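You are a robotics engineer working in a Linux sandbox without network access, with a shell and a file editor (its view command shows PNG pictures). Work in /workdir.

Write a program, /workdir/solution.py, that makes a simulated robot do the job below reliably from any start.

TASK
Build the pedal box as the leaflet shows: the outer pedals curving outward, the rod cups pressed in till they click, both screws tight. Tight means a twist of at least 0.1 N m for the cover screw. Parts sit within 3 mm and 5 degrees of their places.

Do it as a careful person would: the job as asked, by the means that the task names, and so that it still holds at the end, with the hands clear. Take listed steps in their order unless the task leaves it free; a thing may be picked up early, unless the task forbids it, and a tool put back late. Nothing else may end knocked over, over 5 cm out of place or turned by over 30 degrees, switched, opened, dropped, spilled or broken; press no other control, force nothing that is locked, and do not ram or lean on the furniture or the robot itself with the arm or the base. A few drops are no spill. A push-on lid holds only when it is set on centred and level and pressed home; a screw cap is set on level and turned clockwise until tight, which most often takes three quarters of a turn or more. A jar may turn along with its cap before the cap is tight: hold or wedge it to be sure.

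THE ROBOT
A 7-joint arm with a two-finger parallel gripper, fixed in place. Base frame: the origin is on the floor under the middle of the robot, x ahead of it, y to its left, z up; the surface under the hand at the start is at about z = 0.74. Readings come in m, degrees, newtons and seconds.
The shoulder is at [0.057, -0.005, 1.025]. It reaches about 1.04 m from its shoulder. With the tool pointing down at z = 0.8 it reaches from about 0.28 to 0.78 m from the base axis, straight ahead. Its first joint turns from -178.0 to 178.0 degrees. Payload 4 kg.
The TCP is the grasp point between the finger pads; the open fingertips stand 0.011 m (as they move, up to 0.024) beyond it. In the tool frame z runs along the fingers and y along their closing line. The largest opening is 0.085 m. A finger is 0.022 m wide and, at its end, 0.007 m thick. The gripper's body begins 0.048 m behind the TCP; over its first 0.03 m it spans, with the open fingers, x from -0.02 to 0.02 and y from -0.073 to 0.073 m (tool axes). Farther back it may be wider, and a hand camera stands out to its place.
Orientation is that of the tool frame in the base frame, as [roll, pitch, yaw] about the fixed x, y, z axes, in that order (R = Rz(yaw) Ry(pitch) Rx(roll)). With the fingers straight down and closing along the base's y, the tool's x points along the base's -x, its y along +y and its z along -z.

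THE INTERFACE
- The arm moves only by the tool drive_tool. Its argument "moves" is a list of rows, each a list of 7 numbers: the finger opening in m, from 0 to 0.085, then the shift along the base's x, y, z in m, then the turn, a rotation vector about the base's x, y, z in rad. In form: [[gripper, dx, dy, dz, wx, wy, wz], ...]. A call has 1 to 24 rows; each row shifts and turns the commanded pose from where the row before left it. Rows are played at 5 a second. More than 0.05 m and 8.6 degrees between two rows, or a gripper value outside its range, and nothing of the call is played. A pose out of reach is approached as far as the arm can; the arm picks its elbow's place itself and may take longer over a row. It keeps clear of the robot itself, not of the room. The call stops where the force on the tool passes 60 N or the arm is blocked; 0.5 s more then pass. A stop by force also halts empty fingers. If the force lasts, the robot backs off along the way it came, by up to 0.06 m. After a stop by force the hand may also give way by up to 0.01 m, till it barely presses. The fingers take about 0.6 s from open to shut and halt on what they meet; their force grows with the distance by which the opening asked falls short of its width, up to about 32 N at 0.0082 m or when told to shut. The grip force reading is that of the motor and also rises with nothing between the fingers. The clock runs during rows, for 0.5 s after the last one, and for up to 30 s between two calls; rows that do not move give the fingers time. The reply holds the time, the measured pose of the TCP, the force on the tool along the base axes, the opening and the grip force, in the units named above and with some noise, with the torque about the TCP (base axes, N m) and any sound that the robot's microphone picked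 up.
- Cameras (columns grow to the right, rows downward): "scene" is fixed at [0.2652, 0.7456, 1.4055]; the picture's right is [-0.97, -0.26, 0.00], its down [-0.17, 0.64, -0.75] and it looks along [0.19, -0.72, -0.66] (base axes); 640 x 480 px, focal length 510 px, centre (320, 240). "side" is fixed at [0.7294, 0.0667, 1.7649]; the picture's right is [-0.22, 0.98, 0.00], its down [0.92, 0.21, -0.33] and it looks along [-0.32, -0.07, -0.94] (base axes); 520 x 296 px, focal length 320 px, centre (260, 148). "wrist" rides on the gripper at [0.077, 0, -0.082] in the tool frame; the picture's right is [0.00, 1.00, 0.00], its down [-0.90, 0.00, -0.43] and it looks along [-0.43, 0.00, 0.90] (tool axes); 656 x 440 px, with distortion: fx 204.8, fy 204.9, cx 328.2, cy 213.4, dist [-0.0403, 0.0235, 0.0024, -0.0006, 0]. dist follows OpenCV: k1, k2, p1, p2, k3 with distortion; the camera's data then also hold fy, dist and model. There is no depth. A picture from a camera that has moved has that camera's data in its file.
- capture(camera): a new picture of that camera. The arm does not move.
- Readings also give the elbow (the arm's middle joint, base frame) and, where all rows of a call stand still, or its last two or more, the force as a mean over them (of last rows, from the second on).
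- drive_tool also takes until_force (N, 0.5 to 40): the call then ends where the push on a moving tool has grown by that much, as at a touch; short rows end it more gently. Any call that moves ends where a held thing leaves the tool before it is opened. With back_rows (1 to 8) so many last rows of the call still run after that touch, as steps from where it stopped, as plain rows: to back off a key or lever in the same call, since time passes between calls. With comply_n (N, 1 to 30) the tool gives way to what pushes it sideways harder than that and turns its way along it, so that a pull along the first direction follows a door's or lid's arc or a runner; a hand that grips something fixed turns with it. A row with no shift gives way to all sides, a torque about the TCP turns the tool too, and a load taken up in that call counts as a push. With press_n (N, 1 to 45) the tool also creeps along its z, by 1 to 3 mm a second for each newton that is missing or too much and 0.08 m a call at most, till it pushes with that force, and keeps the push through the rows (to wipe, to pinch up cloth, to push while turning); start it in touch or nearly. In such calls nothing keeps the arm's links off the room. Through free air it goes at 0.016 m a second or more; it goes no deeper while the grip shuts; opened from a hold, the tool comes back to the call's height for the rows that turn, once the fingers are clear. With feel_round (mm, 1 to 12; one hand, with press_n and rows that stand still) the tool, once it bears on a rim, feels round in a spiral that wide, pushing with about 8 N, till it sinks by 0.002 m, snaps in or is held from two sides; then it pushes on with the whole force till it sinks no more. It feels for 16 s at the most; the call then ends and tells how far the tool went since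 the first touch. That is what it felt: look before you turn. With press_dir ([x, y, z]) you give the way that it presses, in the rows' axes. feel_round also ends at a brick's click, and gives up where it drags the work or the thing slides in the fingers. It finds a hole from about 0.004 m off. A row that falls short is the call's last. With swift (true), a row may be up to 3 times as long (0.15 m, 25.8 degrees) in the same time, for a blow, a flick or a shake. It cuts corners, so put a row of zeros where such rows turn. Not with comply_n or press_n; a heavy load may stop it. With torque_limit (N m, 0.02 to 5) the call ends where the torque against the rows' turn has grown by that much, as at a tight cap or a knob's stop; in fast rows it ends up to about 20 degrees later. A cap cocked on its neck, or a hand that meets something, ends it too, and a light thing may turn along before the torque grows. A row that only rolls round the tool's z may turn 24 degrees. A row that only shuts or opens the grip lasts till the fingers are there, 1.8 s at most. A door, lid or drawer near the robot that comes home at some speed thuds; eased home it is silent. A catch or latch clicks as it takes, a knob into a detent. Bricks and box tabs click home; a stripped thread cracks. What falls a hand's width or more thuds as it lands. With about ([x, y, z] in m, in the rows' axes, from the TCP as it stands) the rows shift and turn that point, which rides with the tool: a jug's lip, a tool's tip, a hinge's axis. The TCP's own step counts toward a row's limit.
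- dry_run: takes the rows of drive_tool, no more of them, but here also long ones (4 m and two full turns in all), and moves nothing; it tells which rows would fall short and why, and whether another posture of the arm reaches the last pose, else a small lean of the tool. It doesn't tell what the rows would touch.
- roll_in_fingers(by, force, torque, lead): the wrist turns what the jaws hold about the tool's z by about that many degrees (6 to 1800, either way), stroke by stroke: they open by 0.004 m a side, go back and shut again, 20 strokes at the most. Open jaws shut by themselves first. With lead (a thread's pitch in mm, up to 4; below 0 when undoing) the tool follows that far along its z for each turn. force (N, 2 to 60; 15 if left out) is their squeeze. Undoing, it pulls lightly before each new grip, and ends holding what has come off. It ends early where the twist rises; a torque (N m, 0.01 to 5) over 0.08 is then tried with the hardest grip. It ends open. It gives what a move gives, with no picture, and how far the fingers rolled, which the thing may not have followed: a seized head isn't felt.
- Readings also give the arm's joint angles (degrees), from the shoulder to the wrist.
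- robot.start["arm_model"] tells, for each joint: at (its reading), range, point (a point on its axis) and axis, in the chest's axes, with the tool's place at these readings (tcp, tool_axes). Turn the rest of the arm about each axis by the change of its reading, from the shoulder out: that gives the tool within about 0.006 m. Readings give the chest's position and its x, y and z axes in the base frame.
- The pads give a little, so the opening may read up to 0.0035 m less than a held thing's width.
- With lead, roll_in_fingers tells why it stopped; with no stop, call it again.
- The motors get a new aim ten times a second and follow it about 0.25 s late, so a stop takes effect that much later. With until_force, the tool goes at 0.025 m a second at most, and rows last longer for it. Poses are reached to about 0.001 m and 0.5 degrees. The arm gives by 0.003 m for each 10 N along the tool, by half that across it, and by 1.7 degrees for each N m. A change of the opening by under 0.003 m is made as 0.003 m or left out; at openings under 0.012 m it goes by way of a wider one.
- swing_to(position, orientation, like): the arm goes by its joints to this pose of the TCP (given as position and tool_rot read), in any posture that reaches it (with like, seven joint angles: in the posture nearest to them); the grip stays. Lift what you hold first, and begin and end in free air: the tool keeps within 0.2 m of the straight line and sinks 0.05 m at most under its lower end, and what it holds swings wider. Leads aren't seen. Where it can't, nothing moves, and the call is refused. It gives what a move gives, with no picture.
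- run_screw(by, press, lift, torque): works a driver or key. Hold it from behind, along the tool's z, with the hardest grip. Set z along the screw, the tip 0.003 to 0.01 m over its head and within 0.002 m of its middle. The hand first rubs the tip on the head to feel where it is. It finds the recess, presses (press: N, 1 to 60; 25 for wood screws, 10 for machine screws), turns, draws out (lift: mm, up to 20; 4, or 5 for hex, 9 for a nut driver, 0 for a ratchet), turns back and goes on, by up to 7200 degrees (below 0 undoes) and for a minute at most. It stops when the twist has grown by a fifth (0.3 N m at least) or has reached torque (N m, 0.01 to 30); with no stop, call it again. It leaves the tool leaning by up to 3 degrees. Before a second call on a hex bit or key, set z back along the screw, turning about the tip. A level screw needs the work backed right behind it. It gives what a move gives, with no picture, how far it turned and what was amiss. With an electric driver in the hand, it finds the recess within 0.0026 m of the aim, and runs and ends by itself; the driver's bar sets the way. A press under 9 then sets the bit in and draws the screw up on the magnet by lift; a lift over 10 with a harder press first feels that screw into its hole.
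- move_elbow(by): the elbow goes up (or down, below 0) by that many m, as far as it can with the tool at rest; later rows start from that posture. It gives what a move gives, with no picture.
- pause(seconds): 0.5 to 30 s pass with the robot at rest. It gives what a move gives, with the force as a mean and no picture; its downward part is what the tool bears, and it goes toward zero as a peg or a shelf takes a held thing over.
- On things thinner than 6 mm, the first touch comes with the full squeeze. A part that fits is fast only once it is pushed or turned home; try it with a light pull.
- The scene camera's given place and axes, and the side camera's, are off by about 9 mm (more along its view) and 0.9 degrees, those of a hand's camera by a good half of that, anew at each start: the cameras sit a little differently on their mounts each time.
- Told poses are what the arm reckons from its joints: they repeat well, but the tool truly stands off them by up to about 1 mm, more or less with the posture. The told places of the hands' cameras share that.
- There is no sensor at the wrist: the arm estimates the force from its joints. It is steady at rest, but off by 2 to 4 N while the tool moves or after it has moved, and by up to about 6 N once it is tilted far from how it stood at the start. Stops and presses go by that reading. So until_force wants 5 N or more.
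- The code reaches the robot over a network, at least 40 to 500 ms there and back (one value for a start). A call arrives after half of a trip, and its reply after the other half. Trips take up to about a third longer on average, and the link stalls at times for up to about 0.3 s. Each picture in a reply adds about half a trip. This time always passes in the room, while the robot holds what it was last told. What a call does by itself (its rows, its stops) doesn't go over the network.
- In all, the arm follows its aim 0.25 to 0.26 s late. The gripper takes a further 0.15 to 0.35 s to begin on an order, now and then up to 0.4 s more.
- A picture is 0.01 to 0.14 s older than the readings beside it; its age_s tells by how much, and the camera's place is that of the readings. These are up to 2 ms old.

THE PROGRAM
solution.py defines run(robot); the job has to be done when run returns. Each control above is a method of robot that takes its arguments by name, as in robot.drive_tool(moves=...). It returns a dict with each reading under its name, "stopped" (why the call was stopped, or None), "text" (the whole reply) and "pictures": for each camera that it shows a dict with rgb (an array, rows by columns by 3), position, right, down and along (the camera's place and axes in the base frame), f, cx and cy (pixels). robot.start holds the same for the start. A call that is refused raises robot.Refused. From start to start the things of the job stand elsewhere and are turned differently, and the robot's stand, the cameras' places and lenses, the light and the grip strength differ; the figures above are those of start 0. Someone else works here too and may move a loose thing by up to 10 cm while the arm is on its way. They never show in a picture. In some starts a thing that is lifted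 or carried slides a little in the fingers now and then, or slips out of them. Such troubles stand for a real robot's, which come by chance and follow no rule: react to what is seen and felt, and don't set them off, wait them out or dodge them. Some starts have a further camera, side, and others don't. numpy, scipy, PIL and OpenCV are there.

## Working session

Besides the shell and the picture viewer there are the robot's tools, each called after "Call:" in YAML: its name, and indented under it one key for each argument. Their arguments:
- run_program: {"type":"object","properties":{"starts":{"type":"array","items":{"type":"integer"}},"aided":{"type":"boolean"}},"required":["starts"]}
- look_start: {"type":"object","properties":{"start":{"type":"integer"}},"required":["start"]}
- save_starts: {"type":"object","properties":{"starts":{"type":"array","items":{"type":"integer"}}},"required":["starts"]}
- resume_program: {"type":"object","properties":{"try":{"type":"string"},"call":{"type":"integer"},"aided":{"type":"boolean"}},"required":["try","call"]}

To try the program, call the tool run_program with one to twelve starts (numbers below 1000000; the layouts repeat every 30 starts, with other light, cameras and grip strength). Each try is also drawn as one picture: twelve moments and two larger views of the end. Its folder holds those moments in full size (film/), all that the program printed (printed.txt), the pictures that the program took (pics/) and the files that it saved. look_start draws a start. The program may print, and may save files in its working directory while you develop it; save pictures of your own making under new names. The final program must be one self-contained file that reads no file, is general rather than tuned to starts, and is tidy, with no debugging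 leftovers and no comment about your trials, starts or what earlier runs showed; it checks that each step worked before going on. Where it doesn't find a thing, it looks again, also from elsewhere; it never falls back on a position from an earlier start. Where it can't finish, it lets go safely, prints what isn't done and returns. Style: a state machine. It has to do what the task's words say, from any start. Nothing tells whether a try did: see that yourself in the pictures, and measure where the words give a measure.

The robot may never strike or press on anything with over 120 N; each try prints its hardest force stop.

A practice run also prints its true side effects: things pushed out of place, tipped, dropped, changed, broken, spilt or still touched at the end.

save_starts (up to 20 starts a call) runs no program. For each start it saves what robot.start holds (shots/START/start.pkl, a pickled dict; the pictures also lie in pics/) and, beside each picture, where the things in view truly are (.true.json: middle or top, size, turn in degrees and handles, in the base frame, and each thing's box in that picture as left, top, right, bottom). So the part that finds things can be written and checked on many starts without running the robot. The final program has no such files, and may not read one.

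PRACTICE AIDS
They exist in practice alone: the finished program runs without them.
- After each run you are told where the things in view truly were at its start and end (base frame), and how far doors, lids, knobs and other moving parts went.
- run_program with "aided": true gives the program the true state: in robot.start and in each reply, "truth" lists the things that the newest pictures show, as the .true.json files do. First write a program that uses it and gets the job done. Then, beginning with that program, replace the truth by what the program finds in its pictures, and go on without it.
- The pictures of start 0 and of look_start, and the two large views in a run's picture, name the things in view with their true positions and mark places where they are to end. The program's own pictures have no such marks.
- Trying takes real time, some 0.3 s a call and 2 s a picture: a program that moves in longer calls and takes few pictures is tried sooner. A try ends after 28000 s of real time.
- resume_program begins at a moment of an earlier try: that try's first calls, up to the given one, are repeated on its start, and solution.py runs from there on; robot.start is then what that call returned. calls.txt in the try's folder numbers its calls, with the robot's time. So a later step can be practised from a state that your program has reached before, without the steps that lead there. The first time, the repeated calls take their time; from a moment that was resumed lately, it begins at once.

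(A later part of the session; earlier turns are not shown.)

Call:
run_program:
  starts: [3,5,6,7,8,10,11,15,16,17]
  aided: true

```text
start 3: the program ran to its end; ended at 89 s after 47 calls; force stops 0; side effects: none; picture: runs/021_start3/film.png
truly, at the start (base frame, m): pedal box middle [0.549, 0.07, 0.772], turned -91.0 degrees; felt buffer middle [0.646, -0.155, 0.749], turned 15.0 degrees; soft pedal middle [0.476, 0.407, 0.748], turned -80.0 degrees; felt buffer middle [0.705, -0.038, 0.749], turned -180.0 degrees; sostenuto pedal middle [0.45, 0.252, 0.747], turned -90.0 degrees; felt buffer middle [0.391, -0.119, 0.749], turned 10.0 degrees; sustain pedal middle [0.466, 0.339, 0.748], turned -80.0 degrees; pedal box cover middle [0.451, -0.235, 0.768], turned 170.0 degrees; rod cup middle [0.408, 0.143, 0.749], turned -61.0 degrees; rod cup middle [0.584, 0.39, 0.749], turned -76.0 degrees; rod cup middle [0.689, -0.229, 0.749], turned -131.0 degrees; cover screw middle [0.617, 0.237, 0.744], turned -48.0 degrees; cover screw middle [0.672, -0.09, 0.744], turned -89.0 degrees; parts block middle [0.658, 0.08, 0.751], turned -90.0 degrees
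truly, at the end (base frame, m): pedal box middle [0.549, 0.07, 0.772], turned -91.0 degrees; felt buffer middle [0.646, -0.155, 0.749], turned 15.0 degrees; soft pedal middle [0.476, 0.407, 0.748], turned -80.0 degrees; felt buffer middle [0.705, -0.038, 0.749], turned -180.0 degrees; sostenuto pedal middle [0.45, 0.252, 0.747], turned -90.0 degrees; felt buffer middle [0.391, -0.119, 0.749], turned 10.0 degrees; sustain pedal middle [0.466, 0.339, 0.748], turned -80.0 degrees; pedal box cover middle [0.451, -0.235, 0.768], turned 170.0 degrees; rod cup middle [0.408, 0.143, 0.749], turned -61.0 degrees; rod cup middle [0.584, 0.39, 0.749], turned -76.0 degrees; rod cup middle [0.689, -0.229, 0.749], turned -131.0 degrees; cover screw middle [0.617, 0.237, 0.744], turned -48.0 degrees; cover screw middle [0.672, -0.09, 0.744], turned -89.0 degrees; parts block middle [0.658, 0.08, 0.751], turned -90.0 degrees; cross screwdriver middle [0.679, 0.312, 0.755], turned 97.0 degrees; leaflet middle [0.873, 0.159, 0.873], turned -88.0 degrees

start 5: the program ran to its end; ended at 74 s after 48 calls; force stops 0; side effects: none; picture: runs/021_start5/film.png
truly, at the start (base frame, m): pedal box middle [0.593, 0.108, 0.772], turned -94.0 degrees; felt buffer middle [0.727, -0.039, 0.749], turned 78.0 degrees; soft pedal middle [0.549, 0.456, 0.748], turned -78.0 degrees; felt buffer middle [0.754, 0.099, 0.749], turned -1.0 degrees; sostenuto pedal middle [0.511, 0.287, 0.747], turned -88.0 degrees; felt buffer middle [0.722, -0.193, 0.749], turned 153.0 degrees; sustain pedal middle [0.519, 0.361, 0.748], turned -90.0 degrees; pedal box cover middle [0.512, -0.13, 0.768], turned -7.0 degrees; rod cup middle [0.775, -0.06, 0.749], turned -77.0 degrees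; rod cup middle [0.474, 0.193, 0.749], turned -72.0 degrees; rod cup middle [0.776, -0.025, 0.749], turned 171.0 degrees; cover screw middle [0.691, -0.098, 0.744], turned 156.0 degrees; cover screw middle [0.754, 0.045, 0.744], turned -127.0 degrees; black plug middle [0.442, -0.311, 0.747], turned 0.0 degrees; white plug middle [0.402, -0.341, 0.747], turned 0.0 degrees; red plug middle [0.52, -0.323, 0.747], turned 0.0 degrees
truly, at the end (base frame, m): pedal box middle [0.593, 0.108, 0.772], turned -94.0 degrees; felt buffer middle [0.727, -0.039, 0.749], turned 78.0 degrees; soft pedal middle [0.549, 0.456, 0.748], turned -78.0 degrees; felt buffer middle [0.754, 0.099, 0.749], turned -1.0 degrees; sostenuto pedal middle [0.511, 0.287, 0.747], turned -88.0 degrees; felt buffer middle [0.722, -0.193, 0.749], turned 153.0 degrees; sustain pedal middle [0.519, 0.361, 0.748], turned -90.0 degrees; pedal box cover middle [0.512, -0.13, 0.768], turned -7.0 degrees; rod cup middle [0.775, -0.06, 0.749], turned -77.0 degrees; rod cup middle [0.474, 0.193, 0.749], turned -72.0 degrees; rod cup middle [0.776, -0.025, 0.749], turned 171.0 degrees; cover screw middle [0.691, -0.098, 0.744], turned 156.0 degrees; cover screw middle [0.754, 0.045, 0.744], turned -127.0 degrees; parts block middle [0.708, 0.13, 0.751], turned -90.0 degrees; cross screwdriver middle [0.72, 0.388, 0.755], turned 89.0 degrees; leaflet middle [0.913, 0.029, 0.873], turned -93.0 degrees

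start 6: the program ran to its end; ended at 75 s after 50 calls; force stops 0; side effects: none; picture: runs/021_start6/film.png
truly, at the start (base frame, m): pedal box middle [0.594, 0.144, 0.772], turned -94.0 degrees; felt buffer middle [0.405, 0.204, 0.749], turned -177.0 degrees; soft pedal middle [0.507, 0.494, 0.748], turned -85.0 degrees; felt buffer middle [0.716, -0.095, 0.749], turned -98.0 degrees; sostenuto pedal middle [0.541, 0.338, 0.747], turned -95.0 degrees; felt buffer middle [0.444, 0.149, 0.749], turned -169.0 degrees; sustain pedal middle [0.519, 0.411, 0.748], turned -90.0 degrees; pedal box cover middle [0.547, -0.087, 0.768], turned -179.0 degrees; rod cup middle [0.627, 0.506, 0.763], turned 36.0 degrees; rod cup middle [0.472, 0.245, 0.749], turned 51.0 degrees; rod cup middle [0.777, 0.027, 0.749], turned 69.0 degrees; cover screw middle [0.78, 0.213, 0.744], turned 73.0 degrees; cover screw middle [0.749, -0.048, 0.744], turned 69.0 degrees; red plug middle [0.52, -0.273, 0.747], turned 0.0 degrees; yellow plug middle [0.559, -0.279, 0.747], turned 0.0 degrees; black plug middle [0.442, -0.261, 0.747], turned 0.0 degrees
truly, at the end (base frame, m): pedal box middle [0.594, 0.144, 0.772], turned -94.0 degrees; felt buffer middle [0.405, 0.204, 0.749], turned -177.0 degrees; soft pedal middle [0.507, 0.494, 0.748], turned -85.0 degrees; felt buffer middle [0.716, -0.095, 0.749], turned -98.0 degrees; sostenuto pedal middle [0.541, 0.338, 0.747], turned -95.0 degrees; felt buffer middle [0.444, 0.149, 0.749], turned -169.0 degrees; sustain pedal middle [0.519, 0.411, 0.748], turned -90.0 degrees; pedal box cover middle [0.547, -0.087, 0.768], turned -179.0 degrees; rod cup middle [0.627, 0.506, 0.763], turned 36.0 degrees;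 rod cup middle [0.472, 0.245, 0.749], turned 51.0 degrees; rod cup middle [0.777, 0.027, 0.749], turned 69.0 degrees; cover screw middle [0.78, 0.213, 0.744], turned 73.0 degrees; cover screw middle [0.749, -0.048, 0.744], turned 69.0 degrees; parts block middle [0.708, 0.18, 0.751], turned -90.0 degrees; black plug middle [0.442, -0.261, 0.747], turned 0.0 degrees; red plug middle [0.52, -0.273, 0.747], turned 0.0 degrees

start 7: the program ran to its end; ended at 68 s after 47 calls; force stops 0; side effects: none; picture: runs/021_start7/film.png
truly, at the start (base frame, m): pedal box middle [0.535, 0.18, 0.772], turned -90.0 degrees; felt buffer middle [0.425, 0.126, 0.749], turned 105.0 degrees; soft pedal middle [0.5, 0.488, 0.748], turned -92.0 degrees; felt buffer middle [0.71, 0.026, 0.749], turned 90.0 degrees; sostenuto pedal middle [0.491, 0.352, 0.747], turned -90.0 degrees; felt buffer middle [0.47, -0.172, 0.749], turned 128.0 degrees; sustain pedal middle [0.469, 0.411, 0.748], turned -90.0 degrees; pedal box cover middle [0.513, -0.043, 0.768], turned 5.0 degrees; rod cup middle [0.438, 0.395, 0.749], turned 50.0 degrees; rod cup middle [0.727, 0.338, 0.749], turned 75.0 degrees; rod cup middle [0.465, 0.383, 0.749], turned -170.0 degrees; cover screw middle [0.68, -0.043, 0.744], turned -171.0 degrees; cover screw middle [0.416, 0.293, 0.744], turned 157.0 degrees; hammer head middle [0.432, 0.639, 0.778], turned -180.0 degrees
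truly, at the end (base frame, m): pedal box middle [0.535, 0.18, 0.772], turned -90.0 degrees; felt buffer middle [0.425, 0.126, 0.749], turned 105.0 degrees; soft pedal middle [0.5, 0.488, 0.748], turned -92.0 degrees; felt buffer middle [0.71, 0.026, 0.749], turned 90.0 degrees; sostenuto pedal middle [0.491, 0.352, 0.747], turned -90.0 degrees; felt buffer middle [0.47, -0.172, 0.749], turned 128.0 degrees; sustain pedal middle [0.469, 0.411, 0.748], turned -90.0 degrees; pedal box cover middle [0.513, -0.043, 0.768], turned 5.0 degrees; rod cup middle [0.438, 0.395, 0.749], turned 50.0 degrees; rod cup middle [0.727, 0.338, 0.749], turned 75.0 degrees; rod cup middle [0.465, 0.383, 0.749], turned -170.0 degrees; cover screw middle [0.68, -0.043, 0.744], turned -171.0 degrees; cover screw middle [0.416, 0.293, 0.744], turned 157.0 degrees; parts block middle [0.658, 0.18, 0.751], turned -90.0 degrees; leaflet middle [0.864, 0.215, 0.873], turned -90.0 degrees; red plug middle [0.47, -0.273, 0.747], turned 0.0 degrees

start 8: the program ran to its end; ended at 70 s after 46 calls; force stops 0; side effects: none; picture: runs/021_start8/film.png
truly, at the start (base frame, m): pedal box middle [0.535, 0.03, 0.772], turned -90.0 degrees; felt buffer middle [0.38, 0.07, 0.749], turned 64.0 degrees; soft pedal middle [0.457, 0.339, 0.748], turned -91.0 degrees; felt buffer middle [0.709, 0.013, 0.749], turned 162.0 degrees; sostenuto pedal middle [0.491, 0.202, 0.747], turned -90.0 degrees; felt buffer middle [0.716, -0.131, 0.749], turned -92.0 degrees; sustain pedal middle [0.469, 0.261, 0.748], turned -90.0 degrees; pedal box cover middle [0.49, -0.239, 0.768], turned 35.0 degrees; rod cup middle [0.723, -0.007, 0.749], turned 97.0 degrees; rod cup middle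 [0.413, 0.195, 0.763], turned 146.0 degrees; rod cup middle [0.455, 0.333, 0.763], turned 131.0 degrees; cover screw middle [0.781, -0.214, 0.744], turned -21.0 degrees; cover screw middle [0.671, -0.153, 0.744], turned 10.0 degrees; hammer head middle [0.432, 0.489, 0.778], turned -180.0 degrees; hammer head middle [0.476, 0.489, 0.778], turned -180.0 degrees; hammer head middle [0.52, 0.489, 0.778], turned -180.0 degrees
truly, at the end (base frame, m): pedal box middle [0.535, 0.03, 0.772], turned -90.0 degrees; felt buffer middle [0.38, 0.07, 0.749], turned 64.0 degrees; soft pedal middle [0.457, 0.339, 0.748], turned -91.0 degrees; felt buffer middle [0.709, 0.013, 0.749], turned 162.0 degrees; sostenuto pedal middle [0.491, 0.202, 0.747], turned -90.0 degrees; felt buffer middle [0.716, -0.131, 0.749], turned -92.0 degrees; sustain pedal middle [0.469, 0.261, 0.748], turned -90.0 degrees; pedal box cover middle [0.49, -0.239, 0.768], turned 35.0 degrees; rod cup middle [0.723, -0.007, 0.749], turned 97.0 degrees; rod cup middle [0.413, 0.195, 0.763], turned 146.0 degrees; rod cup middle [0.455, 0.333, 0.763], turned 131.0 degrees; cover screw middle [0.781, -0.214, 0.744], turned -21.0 degrees; cover screw middle [0.671, -0.153, 0.744], turned 10.0 degrees; parts block middle [0.658, 0.03, 0.751], turned -90.0 degrees; cross screwdriver middle [0.69, 0.285, 0.755], turned 99.0 degrees; leaflet middle [0.862, 0.072, 0.873], turned -87.0 degrees

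start 10: the program ran to its end; ended at 66 s after 47 calls; force stops 0; side effects: none; picture: runs/021_start10/film.png
truly, at the start (base frame, m): pedal box middle [0.471, 0.106, 0.772], turned 172.0 degrees; felt buffer middle [0.649, 0.043, 0.749], turned 154.0 degrees; soft pedal middle [0.476, 0.507, 0.748], turned -102.0 degrees; felt buffer middle [0.547, -0.208, 0.749], turned -11.0 degrees; sostenuto pedal middle [0.455, 0.328, 0.747], turned -89.0 degrees; felt buffer middle [0.669, -0.052, 0.749], turned 179.0 degrees; sustain pedal middle [0.469, 0.411, 0.748], turned -90.0 degrees; pedal box cover middle [0.494, -0.072, 0.768], turned 3.0 degrees; rod cup middle [0.724, -0.026, 0.749], turned -175.0 degrees; rod cup middle [0.384, 0.371, 0.749], turned -70.0 degrees; rod cup middle [0.398, 0.238, 0.749], turned 46.0 degrees; cover screw middle [0.638, 0.327, 0.744], turned 162.0 degrees; cover screw middle [0.459, 0.231, 0.744], turned -171.0 degrees; parts block middle [0.658, 0.18, 0.751], turned -90.0 degrees; black plug middle [0.392, -0.261, 0.747], turned 0.0 degrees; red plug middle [0.47, -0.273, 0.747], turned 0.0 degrees
truly, at the end (base frame, m): pedal box middle [0.471, 0.106, 0.772], turned 172.0 degrees; felt buffer middle [0.649, 0.043, 0.749], turned 154.0 degrees; soft pedal middle [0.476, 0.507, 0.748], turned -102.0 degrees; felt buffer middle [0.547, -0.208, 0.749], turned -11.0 degrees; sostenuto pedal middle [0.455, 0.328, 0.747], turned -89.0 degrees; felt buffer middle [0.669, -0.052, 0.749], turned 179.0 degrees; sustain pedal middle [0.469, 0.411, 0.748], turned -90.0 degrees; pedal box cover middle [0.494, -0.072, 0.768], turned 3.0 degrees; rod cup middle [0.724, -0.026, 0.749], turned -175.0 degrees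; rod cup middle [0.384, 0.371, 0.749], turned -70.0 degrees; rod cup middle [0.398, 0.238, 0.749], turned 46.0 degrees; cover screw middle [0.638, 0.327, 0.744], turned 162.0 degrees; parts block middle [0.658, 0.18, 0.751], turned -90.0 degrees; leaflet middle [0.868, 0.187, 0.873], turned -85.0 degrees; red plug middle [0.47, -0.273, 0.747], turned 0.0 degrees; cross screwdriver middle [0.687, 0.404, 0.755], turned 89.0 degrees

start 11: the program ran to its end; ended at 83 s after 49 calls; force stops 0; side effects: none; picture: runs/021_start11/film.png
truly, at the start (base frame, m): pedal box middle [0.502, 0.166, 0.772], turned -100.0 degrees; felt buffer middle [0.673, -0.065, 0.749], turned 124.0 degrees; soft pedal middle [0.444, 0.511, 0.748], turned -79.0 degrees; felt buffer middle [0.75, -0.113, 0.749], turned -61.0 degrees; sostenuto pedal middle [0.483, 0.354, 0.747], turned -87.0 degrees; felt buffer middle [0.638, -0.01, 0.749], turned -128.0 degrees; sustain pedal middle [0.458, 0.411, 0.748], turned -87.0 degrees; pedal box cover middle [0.453, -0.104, 0.768], turned 156.0 degrees; rod cup middle [0.564, 0.423, 0.761], turned 81.0 degrees; rod cup middle [0.432, 0.35, 0.763], turned 3.0 degrees; rod cup middle [0.443, 0.385, 0.749], turned -45.0 degrees; cover screw middle [0.674, -0.13, 0.744], turned 160.0 degrees; cover screw middle [0.656, 0.055, 0.744], turned 18.0 degrees; yellow plug middle [0.509, -0.279, 0.747], turned 0.0 degrees; red plug middle [0.47, -0.273, 0.747], turned 0.0 degrees; blue plug middle [0.431, -0.301, 0.747], turned 0.0 degrees
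truly, at the end (base frame, m): pedal box middle [0.502, 0.166, 0.772], turned -100.0 degrees; felt buffer middle [0.673, -0.065, 0.749], turned 124.0 degrees; soft pedal middle [0.444, 0.511, 0.748], turned -79.0 degrees; felt buffer middle [0.75, -0.113, 0.749], turned -61.0 degrees; sostenuto pedal middle [0.483, 0.354, 0.747], turned -87.0 degrees; felt buffer middle [0.638, -0.01, 0.749], turned -128.0 degrees; sustain pedal middle [0.458, 0.411, 0.748], turned -87.0 degrees; pedal box cover middle [0.453, -0.104, 0.768], turned 156.0 degrees; rod cup middle [0.564, 0.423, 0.761], turned 81.0 degrees; rod cup middle [0.432, 0.35, 0.763], turned 3.0 degrees; rod cup middle [0.443, 0.385, 0.749], turned -45.0 degrees; cover screw middle [0.674, -0.13, 0.744], turned 160.0 degrees; cover screw middle [0.656, 0.055, 0.744], turned 18.0 degrees; parts block middle [0.658, 0.18, 0.751], turned -90.0 degrees; red plug middle [0.47, -0.273, 0.747], turned 0.0 degrees; yellow plug middle [0.509, -0.279, 0.747], turned 0.0 degrees

start 15: the program ran to its end; ended at 75 s after 46 calls; force stops 0; side effects: none; picture: runs/021_start15/film.png
truly, at the start (base frame, m): pedal box middle [0.485, 0.18, 0.772], turned -90.0 degrees; felt buffer middle [0.338, 0.184, 0.749], turned 46.0 degrees; soft pedal middle [0.439, 0.499, 0.748], turned -81.0 degrees; felt buffer middle [0.69, 0.235, 0.749], turned 87.0 degrees; sostenuto pedal middle [0.441, 0.352, 0.747], turned -90.0 degrees; felt buffer middle [0.667, -0.128, 0.749], turned -35.0 degrees; sustain pedal middle [0.419, 0.411, 0.748], turned -90.0 degrees; pedal box cover middle [0.447, -0.037, 0.768], turned -4.0 degrees; rod cup middle [0.498, 0.534, 0.749], turned -148.0 degrees; rod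 cup middle [0.656, 0.335, 0.749], turned 105.0 degrees; rod cup middle [0.346, 0.234, 0.749], turned -104.0 degrees; cover screw middle [0.687, 0.276, 0.744], turned -156.0 degrees; cover screw middle [0.43, -0.175, 0.744], turned -156.0 degrees; hammer head middle [0.382, 0.639, 0.778], turned -180.0 degrees; hammer head middle [0.426, 0.639, 0.778], turned -180.0 degrees; hammer head middle [0.47, 0.639, 0.778], turned -180.0 degrees
truly, at the end (base frame, m): pedal box middle [0.485, 0.18, 0.772], turned -90.0 degrees; felt buffer middle [0.338, 0.184, 0.749], turned 46.0 degrees; soft pedal middle [0.439, 0.499, 0.748], turned -81.0 degrees; felt buffer middle [0.69, 0.235, 0.749], turned 87.0 degrees; sostenuto pedal middle [0.441, 0.352, 0.747], turned -90.0 degrees; felt buffer middle [0.667, -0.128, 0.749], turned -35.0 degrees; sustain pedal middle [0.419, 0.411, 0.748], turned -90.0 degrees; pedal box cover middle [0.447, -0.037, 0.768], turned -4.0 degrees; rod cup middle [0.498, 0.534, 0.749], turned -148.0 degrees; rod cup middle [0.656, 0.335, 0.749], turned 105.0 degrees; rod cup middle [0.346, 0.234, 0.749], turned -104.0 degrees; cover screw middle [0.687, 0.276, 0.744], turned -156.0 degrees; cover screw middle [0.43, -0.175, 0.744], turned -156.0 degrees; parts block middle [0.608, 0.18, 0.751], turned -90.0 degrees; leaflet middle [0.827, 0.172, 0.873], turned -92.0 degrees; cross screwdriver middle [0.604, 0.416, 0.755], turned 92.0 degrees

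start 16: the program ran to its end; ended at 74 s after 49 calls; force stops 0; side effects: none; picture: runs/021_start16/film.png
truly, at the start (base frame, m): pedal box middle [0.485, 0.13, 0.772], turned -90.0 degrees; felt buffer middle [0.619, -0.168, 0.749], turned 3.0 degrees; soft pedal middle [0.438, 0.452, 0.748], turned -97.0 degrees; felt buffer middle [0.637, -0.035, 0.749], turned -138.0 degrees; sostenuto pedal middle [0.439, 0.302, 0.747], turned -87.0 degrees; felt buffer middle [0.612, -0.081, 0.749], turned -82.0 degrees; sustain pedal middle [0.407, 0.39, 0.748], turned -97.0 degrees; pedal box cover middle [0.424, -0.081, 0.768], turned -179.0 degrees; rod cup middle [0.418, 0.352, 0.749], turned 106.0 degrees; rod cup middle [0.543, 0.384, 0.749], turned 66.0 degrees; rod cup middle [0.604, -0.124, 0.749], turned -10.0 degrees; cover screw middle [0.672, 0.243, 0.744], turned 81.0 degrees; cover screw middle [0.366, 0.064, 0.744], turned -67.0 degrees; yellow plug middle [0.459, -0.329, 0.747], turned 0.0 degrees; red plug middle [0.42, -0.323, 0.747], turned 0.0 degrees; black plug middle [0.342, -0.311, 0.747], turned 0.0 degrees
truly, at the end (base frame, m): pedal box middle [0.485, 0.13, 0.772], turned -90.0 degrees; felt buffer middle [0.619, -0.168, 0.749], turned 3.0 degrees; soft pedal middle [0.438, 0.452, 0.748], turned -97.0 degrees; felt buffer middle [0.637, -0.035, 0.749], turned -138.0 degrees; sostenuto pedal middle [0.439, 0.302, 0.747], turned -87.0 degrees; felt buffer middle [0.612, -0.081, 0.749], turned -82.0 degrees; sustain pedal middle [0.407, 0.39, 0.748], turned -97.0 degrees; pedal box cover middle [0.424, -0.081, 0.768], turned -179.0 degrees; rod cup middle [0.418, 0.352, 0.749], turned 106.0 degrees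; rod cup middle [0.543, 0.384, 0.749], turned 66.0 degrees; rod cup middle [0.604, -0.124, 0.749], turned -10.0 degrees; cover screw middle [0.672, 0.243, 0.744], turned 81.0 degrees; cover screw middle [0.366, 0.064, 0.744], turned -67.0 degrees; parts block middle [0.608, 0.13, 0.751], turned -90.0 degrees; leaflet middle [0.808, 0.134, 0.873], turned -92.0 degrees; cross screwdriver middle [0.623, 0.373, 0.755], turned 77.0 degrees

start 17: the program ran to its end; ended at 67 s after 47 calls; force stops 0; side effects: none; picture: runs/021_start17/film.png
truly, at the start (base frame, m): pedal box middle [0.514, 0.255, 0.772], turned 180.0 degrees; felt buffer middle [0.768, 0.181, 0.749], turned 59.0 degrees; soft pedal middle [0.538, 0.563, 0.748], turned -83.0 degrees; felt buffer middle [0.774, -0.025, 0.749], turned -49.0 degrees; sostenuto pedal middle [0.491, 0.377, 0.747], turned -91.0 degrees; felt buffer middle [0.648, 0.133, 0.749], turned -134.0 degrees; sustain pedal middle [0.519, 0.461, 0.748], turned -90.0 degrees; pedal box cover middle [0.579, -0.003, 0.768], turned -176.0 degrees; rod cup middle [0.581, 0.446, 0.751], turned -77.0 degrees; rod cup middle [0.475, 0.34, 0.753], turned -161.0 degrees; rod cup middle [0.582, 0.135, 0.749], turned 90.0 degrees; cover screw middle [0.542, 0.135, 0.744], turned -14.0 degrees; cover screw middle [0.635, 0.399, 0.744], turned 152.0 degrees
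truly, at the end (base frame, m): pedal box middle [0.514, 0.255, 0.772], turned 180.0 degrees; felt buffer middle [0.768, 0.181, 0.749], turned 59.0 degrees; soft pedal middle [0.538, 0.563, 0.748], turned -83.0 degrees; felt buffer middle [0.774, -0.025, 0.749], turned -49.0 degrees; sostenuto pedal middle [0.491, 0.377, 0.747], turned -91.0 degrees; felt buffer middle [0.648, 0.133, 0.749], turned -134.0 degrees; sustain pedal middle [0.519, 0.461, 0.748], turned -90.0 degrees; pedal box cover middle [0.579, -0.003, 0.768], turned -176.0 degrees; rod cup middle [0.581, 0.446, 0.751], turned -77.0 degrees; rod cup middle [0.475, 0.34, 0.753], turned -161.0 degrees; rod cup middle [0.582, 0.135, 0.749], turned 90.0 degrees; cover screw middle [0.542, 0.135, 0.744], turned -14.0 degrees; cover screw middle [0.635, 0.399, 0.744], turned 152.0 degrees; parts block middle [0.708, 0.23, 0.751], turned -90.0 degrees; black plug middle [0.442, -0.211, 0.747], turned 0.0 degrees; red plug middle [0.52, -0.223, 0.747], turned 0.0 degrees
```

Call:
run_program:
  starts: [18,19,20,21,22,24,25,26,27,29]
  aided: true

```text
start 18: the program ran to its end; ended at 67 s after 46 calls; force stops 0; side effects: none; picture: runs/022_start18/film.png
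truly, at the start (base frame, m): pedal box middle [0.529, 0.076, 0.772], turned -86.0 degrees; felt buffer middle [0.412, -0.057, 0.749], turned 93.0 degrees; soft pedal middle [0.47, 0.378, 0.748], turned -91.0 degrees; felt buffer middle [0.829, -0.144, 0.749], turned -50.0 degrees; sostenuto pedal middle [0.491, 0.252, 0.747], turned -90.0 degrees; felt buffer middle [0.681, -0.154, 0.749], turned -147.0 degrees; sustain pedal middle [0.469, 0.311, 0.748], turned -90.0 degrees; pedal box cover middle [0.471, -0.18, 0.768], turned -11.0 degrees; rod cup middle [0.653, -0.105, 0.749], turned 127.0 degrees; rod cup middle [0.4, 0.22, 0.749], turned -10.0 degrees; rod cup middle [0.696, 0.133, 0.749], turned -146.0 degrees; cover screw middle [0.708, 0.023, 0.744], turned -40.0 degrees; cover screw middle [0.686, -0.05, 0.744], turned 101.0 degrees; hammer head middle [0.432, 0.539, 0.778], turned -180.0 degrees; hammer head middle [0.476, 0.539, 0.778], turned -180.0 degrees; hammer head middle [0.52, 0.539, 0.778], turned -180.0 degrees
truly, at the end (base frame, m): pedal box middle [0.529, 0.076, 0.772], turned -86.0 degrees; felt buffer middle [0.412, -0.057, 0.749], turned 93.0 degrees; soft pedal middle [0.47, 0.378, 0.748], turned -91.0 degrees; felt buffer middle [0.829, -0.144, 0.749], turned -50.0 degrees; sostenuto pedal middle [0.491, 0.252, 0.747], turned -90.0 degrees; felt buffer middle [0.681, -0.154, 0.749], turned -147.0 degrees; sustain pedal middle [0.469, 0.311, 0.748], turned -90.0 degrees; pedal box cover middle [0.471, -0.18, 0.768], turned -11.0 degrees; rod cup middle [0.653, -0.105, 0.749], turned 127.0 degrees; rod cup middle [0.4, 0.22, 0.749], turned -10.0 degrees; rod cup middle [0.696, 0.133, 0.749], turned -146.0 degrees; cover screw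 middle [0.708, 0.023, 0.744], turned -40.0 degrees; cover screw middle [0.686, -0.05, 0.744], turned 101.0 degrees; parts block middle [0.658, 0.08, 0.751], turned -90.0 degrees; leaflet middle [0.85, 0.129, 0.873], turned -86.0 degrees; cross screwdriver middle [0.68, 0.348, 0.755], turned 84.0 degrees

start 19: the program ran to its end; ended at 98 s after 49 calls; force stops 0; side effects: none; picture: runs/022_start19/film.png
truly, at the start (base frame, m): pedal box middle [0.535, 0.13, 0.772], turned -90.0 degrees; felt buffer middle [0.353, 0.057, 0.749], turned 152.0 degrees; soft pedal middle [0.473, 0.466, 0.748], turned -91.0 degrees; felt buffer middle [0.739, 0.115, 0.749], turned -29.0 degrees; sostenuto pedal middle [0.491, 0.302, 0.747], turned -90.0 degrees; felt buffer middle [0.687, -0.045, 0.749], turned 121.0 degrees; sustain pedal middle [0.469, 0.361, 0.748], turned -90.0 degrees; pedal box cover middle [0.444, -0.153, 0.768], turned 11.0 degrees; rod cup middle [0.426, 0.032, 0.749], turned -15.0 degrees; rod cup middle [0.584, -0.042, 0.749], turned 40.0 degrees; rod cup middle [0.693, 0.006, 0.749], turned -114.0 degrees; cover screw middle [0.389, 0.16, 0.744], turned -160.0 degrees; cover screw middle [0.733, 0.18, 0.744], turned 138.0 degrees; red plug middle [0.47, -0.323, 0.747], turned 0.0 degrees; yellow plug middle [0.509, -0.329, 0.747], turned 0.0 degrees; blue plug middle [0.431, -0.351, 0.747], turned 0.0 degrees
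truly, at the end (base frame, m): pedal box middle [0.535, 0.13, 0.772], turned -90.0 degrees; felt buffer middle [0.353, 0.057, 0.749], turned 152.0 degrees; soft pedal middle [0.473, 0.466, 0.748], turned -91.0 degrees; felt buffer middle [0.739, 0.115, 0.749], turned -29.0 degrees; sostenuto pedal middle [0.491, 0.302, 0.747], turned -90.0 degrees; felt buffer middle [0.687, -0.045, 0.749], turned 121.0 degrees; sustain pedal middle [0.469, 0.361, 0.748], turned -90.0 degrees; pedal box cover middle [0.444, -0.153, 0.768], turned 11.0 degrees; rod cup middle [0.426, 0.032, 0.749], turned -15.0 degrees; rod cup middle [0.584, -0.042, 0.749], turned 40.0 degrees; rod cup middle [0.693, 0.006, 0.749], turned -114.0 degrees; cover screw middle [0.389, 0.16, 0.744], turned -160.0 degrees; cover screw middle [0.733, 0.18, 0.744], turned 138.0 degrees; parts block middle [0.658, 0.13, 0.751], turned -90.0 degrees; cross screwdriver middle [0.711, 0.323, 0.755], turned 91.0 degrees; leaflet middle [0.882, 0.073, 0.873], turned -90.0 degrees

start 20: the program ran to its end; ended at 70 s after 47 calls; force stops 0; side effects: none; picture: runs/022_start20/film.png
truly, at the start (base frame, m): pedal box middle [0.461, 0.263, 0.772], turned -179.0 degrees; felt buffer middle [0.599, 0.129, 0.749], turned 144.0 degrees; soft pedal middle [0.473, 0.561, 0.748], turned -101.0 degrees; felt buffer middle [0.774, -0.029, 0.749], turned -45.0 degrees; sostenuto pedal middle [0.455, 0.376, 0.747], turned -90.0 degrees; felt buffer middle [0.734, -0.092, 0.749], turned -94.0 degrees; sustain pedal middle [0.469, 0.461, 0.748], turned -90.0 degrees; pedal box cover middle [0.463, -0.003, 0.768], turned -96.0 degrees; rod cup middle [0.396, 0.458, 0.764], turned 173.0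 degrees; rod cup middle [0.695, 0.179, 0.749], turned -32.0 degrees; rod cup middle [0.696, 0.053, 0.749], turned 176.0 degrees; cover screw middle [0.68, 0.365, 0.744], turned -141.0 degrees
truly, at the end (base frame, m): pedal box middle [0.461, 0.263, 0.772], turned -179.0 degrees; felt buffer middle [0.599, 0.129, 0.749], turned 144.0 degrees; soft pedal middle [0.473, 0.561, 0.748], turned -101.0 degrees; felt buffer middle [0.774, -0.029, 0.749], turned -45.0 degrees; sostenuto pedal middle [0.455, 0.376, 0.747], turned -90.0 degrees; felt buffer middle [0.734, -0.092, 0.749], turned -94.0 degrees; sustain pedal middle [0.469, 0.461, 0.748], turned -90.0 degrees; pedal box cover middle [0.463, -0.003, 0.768], turned -96.0 degrees; rod cup middle [0.396, 0.458, 0.764], turned 173.0 degrees; rod cup middle [0.695, 0.179, 0.749], turned -32.0 degrees; rod cup middle [0.696, 0.053, 0.749], turned 176.0 degrees; cover screw middle [0.68, 0.365, 0.744], turned -141.0 degrees; cover screw middle [0.667, -0.054, 0.744], turned -76.0 degrees; parts block middle [0.658, 0.23, 0.751], turned -90.0 degrees; red plug middle [0.47, -0.223, 0.747], turned 0.0 degrees; yellow plug middle [0.509, -0.229, 0.747], turned 0.0 degrees

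start 21: the program ran to its end; ended at 73 s after 48 calls; force stops 0; side effects: none; picture: runs/022_start21/film.png
truly, at the start (base frame, m): pedal box middle [0.535, 0.13, 0.772], turned -90.0 degrees; felt buffer middle [0.638, -0.075, 0.749], turned -178.0 degrees; soft pedal middle [0.481, 0.442, 0.748], turned -85.0 degrees; felt buffer middle [0.621, -0.181, 0.749], turned 66.0 degrees; sostenuto pedal middle [0.491, 0.302, 0.747], turned -90.0 degrees; felt buffer middle [0.746, -0.15, 0.749], turned 96.0 degrees; sustain pedal middle [0.469, 0.361, 0.748], turned -90.0 degrees; pedal box cover middle [0.446, -0.143, 0.768], turned -142.0 degrees; rod cup middle [0.415, 0.03, 0.749], turned -179.0 degrees; rod cup middle [0.375, 0.209, 0.749], turned -62.0 degrees; rod cup middle [0.432, 0.07, 0.749], turned -27.0 degrees; cover screw middle [0.405, 0.121, 0.744], turned -157.0 degrees; cover screw middle [0.638, -0.13, 0.744], turned -17.0 degrees; parts block middle [0.658, 0.13, 0.751], turned -90.0 degrees; leaflet middle [0.825, 0.127, 0.873], turned -82.0 degrees; red plug middle [0.47, -0.323, 0.747], turned 0.0 degrees
truly, at the end (base frame, m): pedal box middle [0.535, 0.13, 0.772], turned -90.0 degrees; felt buffer middle [0.638, -0.075, 0.749], turned -178.0 degrees; soft pedal middle [0.481, 0.442, 0.748], turned -85.0 degrees; felt buffer middle [0.621, -0.181, 0.749], turned 66.0 degrees; sostenuto pedal middle [0.491, 0.302, 0.747], turned -90.0 degrees; felt buffer middle [0.746, -0.15, 0.749], turned 96.0 degrees; sustain pedal middle [0.469, 0.361, 0.748], turned -90.0 degrees; pedal box cover middle [0.446, -0.143, 0.768], turned -142.0 degrees; rod cup middle [0.415, 0.03, 0.749], turned -179.0 degrees;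 rod cup middle [0.375, 0.209, 0.749], turned -62.0 degrees; rod cup middle [0.432, 0.07, 0.749], turned -27.0 degrees; cover screw middle [0.405, 0.121, 0.744], turned -157.0 degrees; cover screw middle [0.638, -0.13, 0.744], turned -17.0 degrees; parts block middle [0.658, 0.13, 0.751], turned -90.0 degrees; leaflet middle [0.825, 0.127, 0.873], turned -82.0 degrees; cross screwdriver middle [0.655, 0.412, 0.755], turned 90.0 degrees

start 22: the program ran to its end; ended at 72 s after 47 calls; force stops 0; side effects: none; picture: runs/022_start22/film.png
truly, at the start (base frame, m): pedal box middle [0.635, 0.08, 0.772], turned -90.0 degrees; felt buffer middle [0.852, -0.114, 0.749], turned -77.0 degrees; soft pedal middle [0.596, 0.399, 0.748], turned -98.0 degrees; felt buffer middle [0.62, -0.301, 0.749], turned 149.0 degrees; sostenuto pedal middle [0.591, 0.252, 0.747], turned -90.0 degrees; felt buffer middle [0.845, -0.186, 0.749], turned 63.0 degrees; sustain pedal middle [0.565, 0.338, 0.748], turned -98.0 degrees; pedal box cover middle [0.659, -0.154, 0.768], turned -3.0 degrees; rod cup middle [0.723, 0.139, 0.749], turned -5.0 degrees; rod cup middle [0.686, 0.353, 0.75], turned -54.0 degrees; rod cup middle [0.601, 0.368, 0.749], turned 1.0 degrees; cover screw middle [0.479, -0.1, 0.744], turned -174.0 degrees; cover screw middle [0.47, 0.12, 0.744], turned 167.0 degrees; parts block middle [0.758, 0.08, 0.751], turned -90.0 degrees
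truly, at the end (base frame, m): pedal box middle [0.635, 0.08, 0.772], turned -90.0 degrees; felt buffer middle [0.852, -0.114, 0.749], turned -77.0 degrees; soft pedal middle [0.596, 0.399, 0.748], turned -98.0 degrees; felt buffer middle [0.62, -0.301, 0.749], turned 149.0 degrees; sostenuto pedal middle [0.591, 0.252, 0.747], turned -90.0 degrees; felt buffer middle [0.845, -0.186, 0.749], turned 63.0 degrees; sustain pedal middle [0.565, 0.338, 0.748], turned -98.0 degrees; pedal box cover middle [0.659, -0.154, 0.768], turned -3.0 degrees; rod cup middle [0.723, 0.139, 0.749], turned -5.0 degrees; rod cup middle [0.686, 0.353, 0.75], turned -54.0 degrees; rod cup middle [0.601, 0.368, 0.749], turned 1.0 degrees; cover screw middle [0.479, -0.1, 0.744], turned -174.0 degrees; cover screw middle [0.47, 0.12, 0.744], turned 167.0 degrees; parts block middle [0.758, 0.08, 0.751], turned -90.0 degrees; cross screwdriver middle [0.769, 0.314, 0.755], turned 90.0 degrees; leaflet middle [0.945, 0.181, 0.873], turned -101.0 degrees

start 24: the program ran to its end; ended at 70 s after 47 calls; force stops 0; side effects: none; picture: runs/022_start24/film.png
truly, at the start (base frame, m): pedal box middle [0.585, 0.024, 0.772], turned -90.0 degrees; felt buffer middle [0.815, -0.31, 0.749], turned 104.0 degrees; soft pedal middle [0.533, 0.386, 0.748], turned -88.0 degrees; felt buffer middle [0.699, -0.166, 0.749], turned -40.0 degrees; sostenuto pedal middle [0.555, 0.196, 0.747], turned -88.0 degrees; felt buffer middle [0.529, -0.327, 0.749], turned 24.0 degrees; sustain pedal middle [0.514, 0.291, 0.748], turned -92.0 degrees; pedal box cover middle [0.532, -0.205, 0.768], turned 0.0 degrees; rod cup middle [0.467, -0.01, 0.749], turned 156.0 degrees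; rod cup middle [0.681, 0.244, 0.749], turned 17.0 degrees; rod cup middle [0.746, 0.095, 0.749], turned -101.0 degrees; cover screw middle [0.765, -0.223, 0.744], turned -157.0 degrees; cover screw middle [0.753, -0.155, 0.744], turned -2.0 degrees; hammer head middle [0.482, 0.489, 0.778], turned -180.0 degrees; hammer head middle [0.526, 0.489, 0.778], turned -180.0 degrees; cross screwdriver middle [0.722, 0.288, 0.755], turned 87.0 degrees
truly, at the end (base frame, m): pedal box middle [0.585, 0.024, 0.772], turned -90.0 degrees; felt buffer middle [0.815, -0.31, 0.749], turned 104.0 degrees; soft pedal middle [0.533, 0.386, 0.748], turned -88.0 degrees; felt buffer middle [0.699, -0.166, 0.749], turned -40.0 degrees; sostenuto pedal middle [0.555, 0.196, 0.747], turned -88.0 degrees; felt buffer middle [0.529, -0.327, 0.749], turned 24.0 degrees; sustain pedal middle [0.514, 0.291, 0.748], turned -92.0 degrees; pedal box cover middle [0.532, -0.205, 0.768], turned 0.0 degrees; rod cup middle [0.467, -0.01, 0.749], turned 156.0 degrees; rod cup middle [0.681, 0.244, 0.749], turned 17.0 degrees; rod cup middle [0.746, 0.095, 0.749], turned -101.0 degrees; cover screw middle [0.765, -0.223, 0.744], turned -157.0 degrees; cover screw middle [0.753, -0.155, 0.744], turned -2.0 degrees; parts block middle [0.708, 0.03, 0.751], turned -90.0 degrees; cross screwdriver middle [0.722, 0.288, 0.755], turned 87.0 degrees; leaflet middle [0.905, 0.03, 0.873], turned -97.0 degrees

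start 25: the program ran to its end; ended at 72 s after 49 calls; force stops 0; side effects: none; picture: runs/022_start25/film.png
truly, at the start (base frame, m): pedal box middle [0.424, 0.006, 0.772], turned 3.0 degrees; felt buffer middle [0.403, 0.141, 0.749], turned -94.0 degrees; soft pedal middle [0.45, 0.387, 0.748], turned -89.0 degrees; felt buffer middle [0.664, 0.103, 0.749], turned -67.0 degrees; sostenuto pedal middle [0.426, 0.243, 0.747], turned -93.0 degrees; felt buffer middle [0.684, -0.169, 0.749], turned -106.0 degrees; sustain pedal middle [0.409, 0.316, 0.748], turned -90.0 degrees; pedal box cover middle [0.444, -0.201, 0.768], turned 5.0 degrees; rod cup middle [0.528, 0.402, 0.753], turned 125.0 degrees; rod cup middle [0.488, 0.428, 0.749], turned -124.0 degrees; rod cup middle [0.419, 0.116, 0.749], turned -66.0 degrees; cover screw middle [0.49, 0.17, 0.744], turned 103.0 degrees; cover screw middle [0.446, 0.169, 0.744], turned -155.0 degrees; yellow plug middle [0.459, -0.379, 0.747], turned 0.0 degrees; red plug middle [0.42, -0.373, 0.747], turned 0.0 degrees; black plug middle [0.342, -0.361, 0.747], turned 0.0 degrees
truly, at the end (base frame, m): pedal box middle [0.424, 0.006, 0.772], turned 3.0 degrees; felt buffer middle [0.403, 0.141, 0.749], turned -94.0 degrees; soft pedal middle [0.45, 0.387, 0.748], turned -89.0 degrees; felt buffer middle [0.664, 0.103, 0.749], turned -67.0 degrees; sostenuto pedal middle [0.426, 0.243, 0.747], turned -93.0 degrees; felt buffer middle [0.684, -0.169, 0.749], turned -106.0 degrees; sustain pedal middle [0.409, 0.316, 0.748], turned -90.0 degrees; pedal box cover middle [0.444, -0.201, 0.768], turned 5.0 degrees; rod cup middle [0.528, 0.402, 0.753], turned 125.0 degrees; rod cup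 middle [0.488, 0.428, 0.749], turned -124.0 degrees; rod cup middle [0.419, 0.116, 0.749], turned -66.0 degrees; cover screw middle [0.49, 0.17, 0.744], turned 103.0 degrees; cover screw middle [0.446, 0.169, 0.744], turned -155.0 degrees; parts block middle [0.608, 0.08, 0.751], turned -90.0 degrees; cross screwdriver middle [0.633, 0.306, 0.755], turned 95.0 degrees; leaflet middle [0.826, 0.072, 0.873], turned -92.0 degrees

start 26: the program ran to its end; ended at 82 s after 47 calls; force stops 0; side effects: none; picture: runs/022_start26/film.png
truly, at the start (base frame, m): pedal box middle [0.588, 0.129, 0.772], turned 89.0 degrees; felt buffer middle [0.564, -0.199, 0.749], turned 81.0 degrees; soft pedal middle [0.496, 0.462, 0.748], turned -97.0 degrees; felt buffer middle [0.889, -0.075, 0.749], turned -41.0 degrees; sostenuto pedal middle [0.541, 0.302, 0.747], turned -90.0 degrees; felt buffer middle [0.779, 0.065, 0.749], turned -156.0 degrees; sustain pedal middle [0.519, 0.361, 0.748], turned -90.0 degrees; pedal box cover middle [0.547, -0.112, 0.768], turned -1.0 degrees; rod cup middle [0.475, 0.206, 0.749], turned 12.0 degrees; rod cup middle [0.721, -0.036, 0.749], turned 71.0 degrees; rod cup middle [0.439, 0.165, 0.749], turned 20.0 degrees; cover screw middle [0.478, 0.091, 0.744], turned 155.0 degrees; cover screw middle [0.522, -0.021, 0.744], turned 139.0 degrees; hammer head middle [0.482, 0.588, 0.778], turned -180.0 degrees; hammer head middle [0.526, 0.588, 0.778], turned -180.0 degrees; hammer head middle [0.57, 0.588, 0.778], turned 180.0 degrees
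truly, at the end (base frame, m): pedal box middle [0.588, 0.129, 0.772], turned 89.0 degrees; felt buffer middle [0.564, -0.199, 0.749], turned 81.0 degrees; soft pedal middle [0.496, 0.462, 0.748], turned -97.0 degrees; felt buffer middle [0.889, -0.075, 0.749], turned -41.0 degrees; sostenuto pedal middle [0.541, 0.302, 0.747], turned -90.0 degrees; felt buffer middle [0.779, 0.065, 0.749], turned -156.0 degrees; sustain pedal middle [0.519, 0.361, 0.748], turned -90.0 degrees; pedal box cover middle [0.547, -0.112, 0.768], turned -1.0 degrees; rod cup middle [0.475, 0.206, 0.749], turned 12.0 degrees; rod cup middle [0.721, -0.036, 0.749], turned 71.0 degrees; rod cup middle [0.439, 0.165, 0.749], turned 20.0 degrees; cover screw middle [0.478, 0.091, 0.744], turned 155.0 degrees; cover screw middle [0.522, -0.021, 0.744], turned 139.0 degrees; parts block middle [0.708, 0.13, 0.751], turned -90.0 degrees; cross screwdriver middle [0.77, 0.34, 0.755], turned 86.0 degrees; leaflet middle [0.927, 0.19, 0.873], turned -89.0 degrees

start 27: the program ran to its end; ended at 66 s after 47 calls; force stops 0; side effects: none; picture: runs/022_start27/film.png
truly, at the start (base frame, m): pedal box middle [0.46, 0.221, 0.772], turned -39.0 degrees; felt buffer middle [0.715, 0.054, 0.749], turned 116.0 degrees; soft pedal middle [0.482, 0.555, 0.748], turned -83.0 degrees; felt buffer middle [0.767, 0.015, 0.749], turned -174.0 degrees; sostenuto pedal middle [0.491, 0.402, 0.747], turned -90.0 degrees; felt buffer middle [0.829, -0.014, 0.749], turned 145.0 degrees; sustain pedal middle [0.469, 0.461, 0.748], turned -90.0 degrees; pedal box cover middle [0.514, -0.019, 0.768], turned 2.0 degrees; rod cup middle [0.521, 0.547, 0.763], turned -171.0 degrees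; rod cup middle [0.682, 0.106, 0.749], turned 93.0 degrees; rod cup middle [0.646, 0.079, 0.749], turned -62.0 degrees; cover screw middle [0.741, 0.399, 0.744], turned 5.0 degrees; cover screw middle [0.533, -0.152, 0.744], turned -149.0 degrees
truly, at the end (base frame, m): pedal box middle [0.46, 0.221, 0.772], turned -39.0 degrees; felt buffer middle [0.715, 0.054, 0.749], turned 116.0 degrees; soft pedal middle [0.482, 0.555, 0.748], turned -83.0 degrees; felt buffer middle [0.767, 0.015, 0.749], turned -174.0 degrees; sostenuto pedal middle [0.491, 0.402, 0.747], turned -90.0 degrees; felt buffer middle [0.829, -0.014, 0.749], turned 145.0 degrees; sustain pedal middle [0.469, 0.461, 0.748], turned -90.0 degrees; pedal box cover middle [0.514, -0.019, 0.768], turned 2.0 degrees; rod cup middle [0.521, 0.547, 0.763], turned -171.0 degrees; rod cup middle [0.682, 0.106, 0.749], turned 93.0 degrees; rod cup middle [0.646, 0.079, 0.749], turned -62.0 degrees; cover screw middle [0.741, 0.399, 0.744], turned 5.0 degrees; cover screw middle [0.533, -0.152, 0.744], turned -149.0 degrees; parts block middle [0.658, 0.23, 0.751], turned -90.0 degrees; red plug middle [0.47, -0.223, 0.747], turned 0.0 degrees; yellow plug middle [0.509, -0.229, 0.747], turned 0.0 degrees

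start 29: the program ran to its end; ended at 65 s after 46 calls; force stops 0; side effects: none; picture: runs/022_start29/film.png
truly, at the start (base frame, m): pedal box middle [0.469, 0.066, 0.772], turned 98.0 degrees; felt buffer middle [0.609, 0.074, 0.749], turned -102.0 degrees; soft pedal middle [0.443, 0.402, 0.748], turned -87.0 degrees; felt buffer middle [0.728, 0.083, 0.749], turned 143.0 degrees; sostenuto pedal middle [0.482, 0.25, 0.747], turned -91.0 degrees; felt buffer middle [0.731, 0.007, 0.749], turned 44.0 degrees; sustain pedal middle [0.469, 0.311, 0.748], turned -90.0 degrees; pedal box cover middle [0.547, -0.152, 0.768], turned -1.0 degrees; rod cup middle [0.415, 0.339, 0.749], turned 110.0 degrees; rod cup middle [0.504, 0.318, 0.763], turned 35.0 degrees; rod cup middle [0.565, -0.238, 0.749], turned 55.0 degrees; cover screw middle [0.612, 0.016, 0.744], turned -82.0 degrees; cover screw middle [0.51, -0.262, 0.744], turned -96.0 degrees; parts block middle [0.658, 0.08, 0.751], turned -90.0 degrees; cross screwdriver middle [0.649, 0.324, 0.755], turned 93.0 degrees
truly, at the end (base frame, m): pedal box middle [0.469, 0.066, 0.772], turned 98.0 degrees; felt buffer middle [0.609, 0.074, 0.749], turned -102.0 degrees; soft pedal middle [0.443, 0.402, 0.748], turned -87.0 degrees; felt buffer middle [0.728, 0.083, 0.749], turned 143.0 degrees; sostenuto pedal middle [0.482, 0.25, 0.747], turned -91.0 degrees; felt buffer middle [0.731, 0.007, 0.749], turned 44.0 degrees; sustain pedal middle [0.469, 0.311, 0.748], turned -90.0 degrees; pedal box cover middle [0.547, -0.152, 0.768], turned -1.0 degrees; rod cup middle [0.415, 0.339, 0.749], turned 110.0 degrees; rod cup middle [0.504, 0.318, 0.763], turned 35.0 degrees;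 rod cup middle [0.565, -0.238, 0.749], turned 55.0 degrees; cover screw middle [0.612, 0.016, 0.744], turned -82.0 degrees; cover screw middle [0.51, -0.262, 0.744], turned -96.0 degrees; parts block middle [0.658, 0.08, 0.751], turned -90.0 degrees; cross screwdriver middle [0.649, 0.324, 0.755], turned 93.0 degrees; leaflet middle [0.865, 0.156, 0.873], turned -92.0 degrees
```

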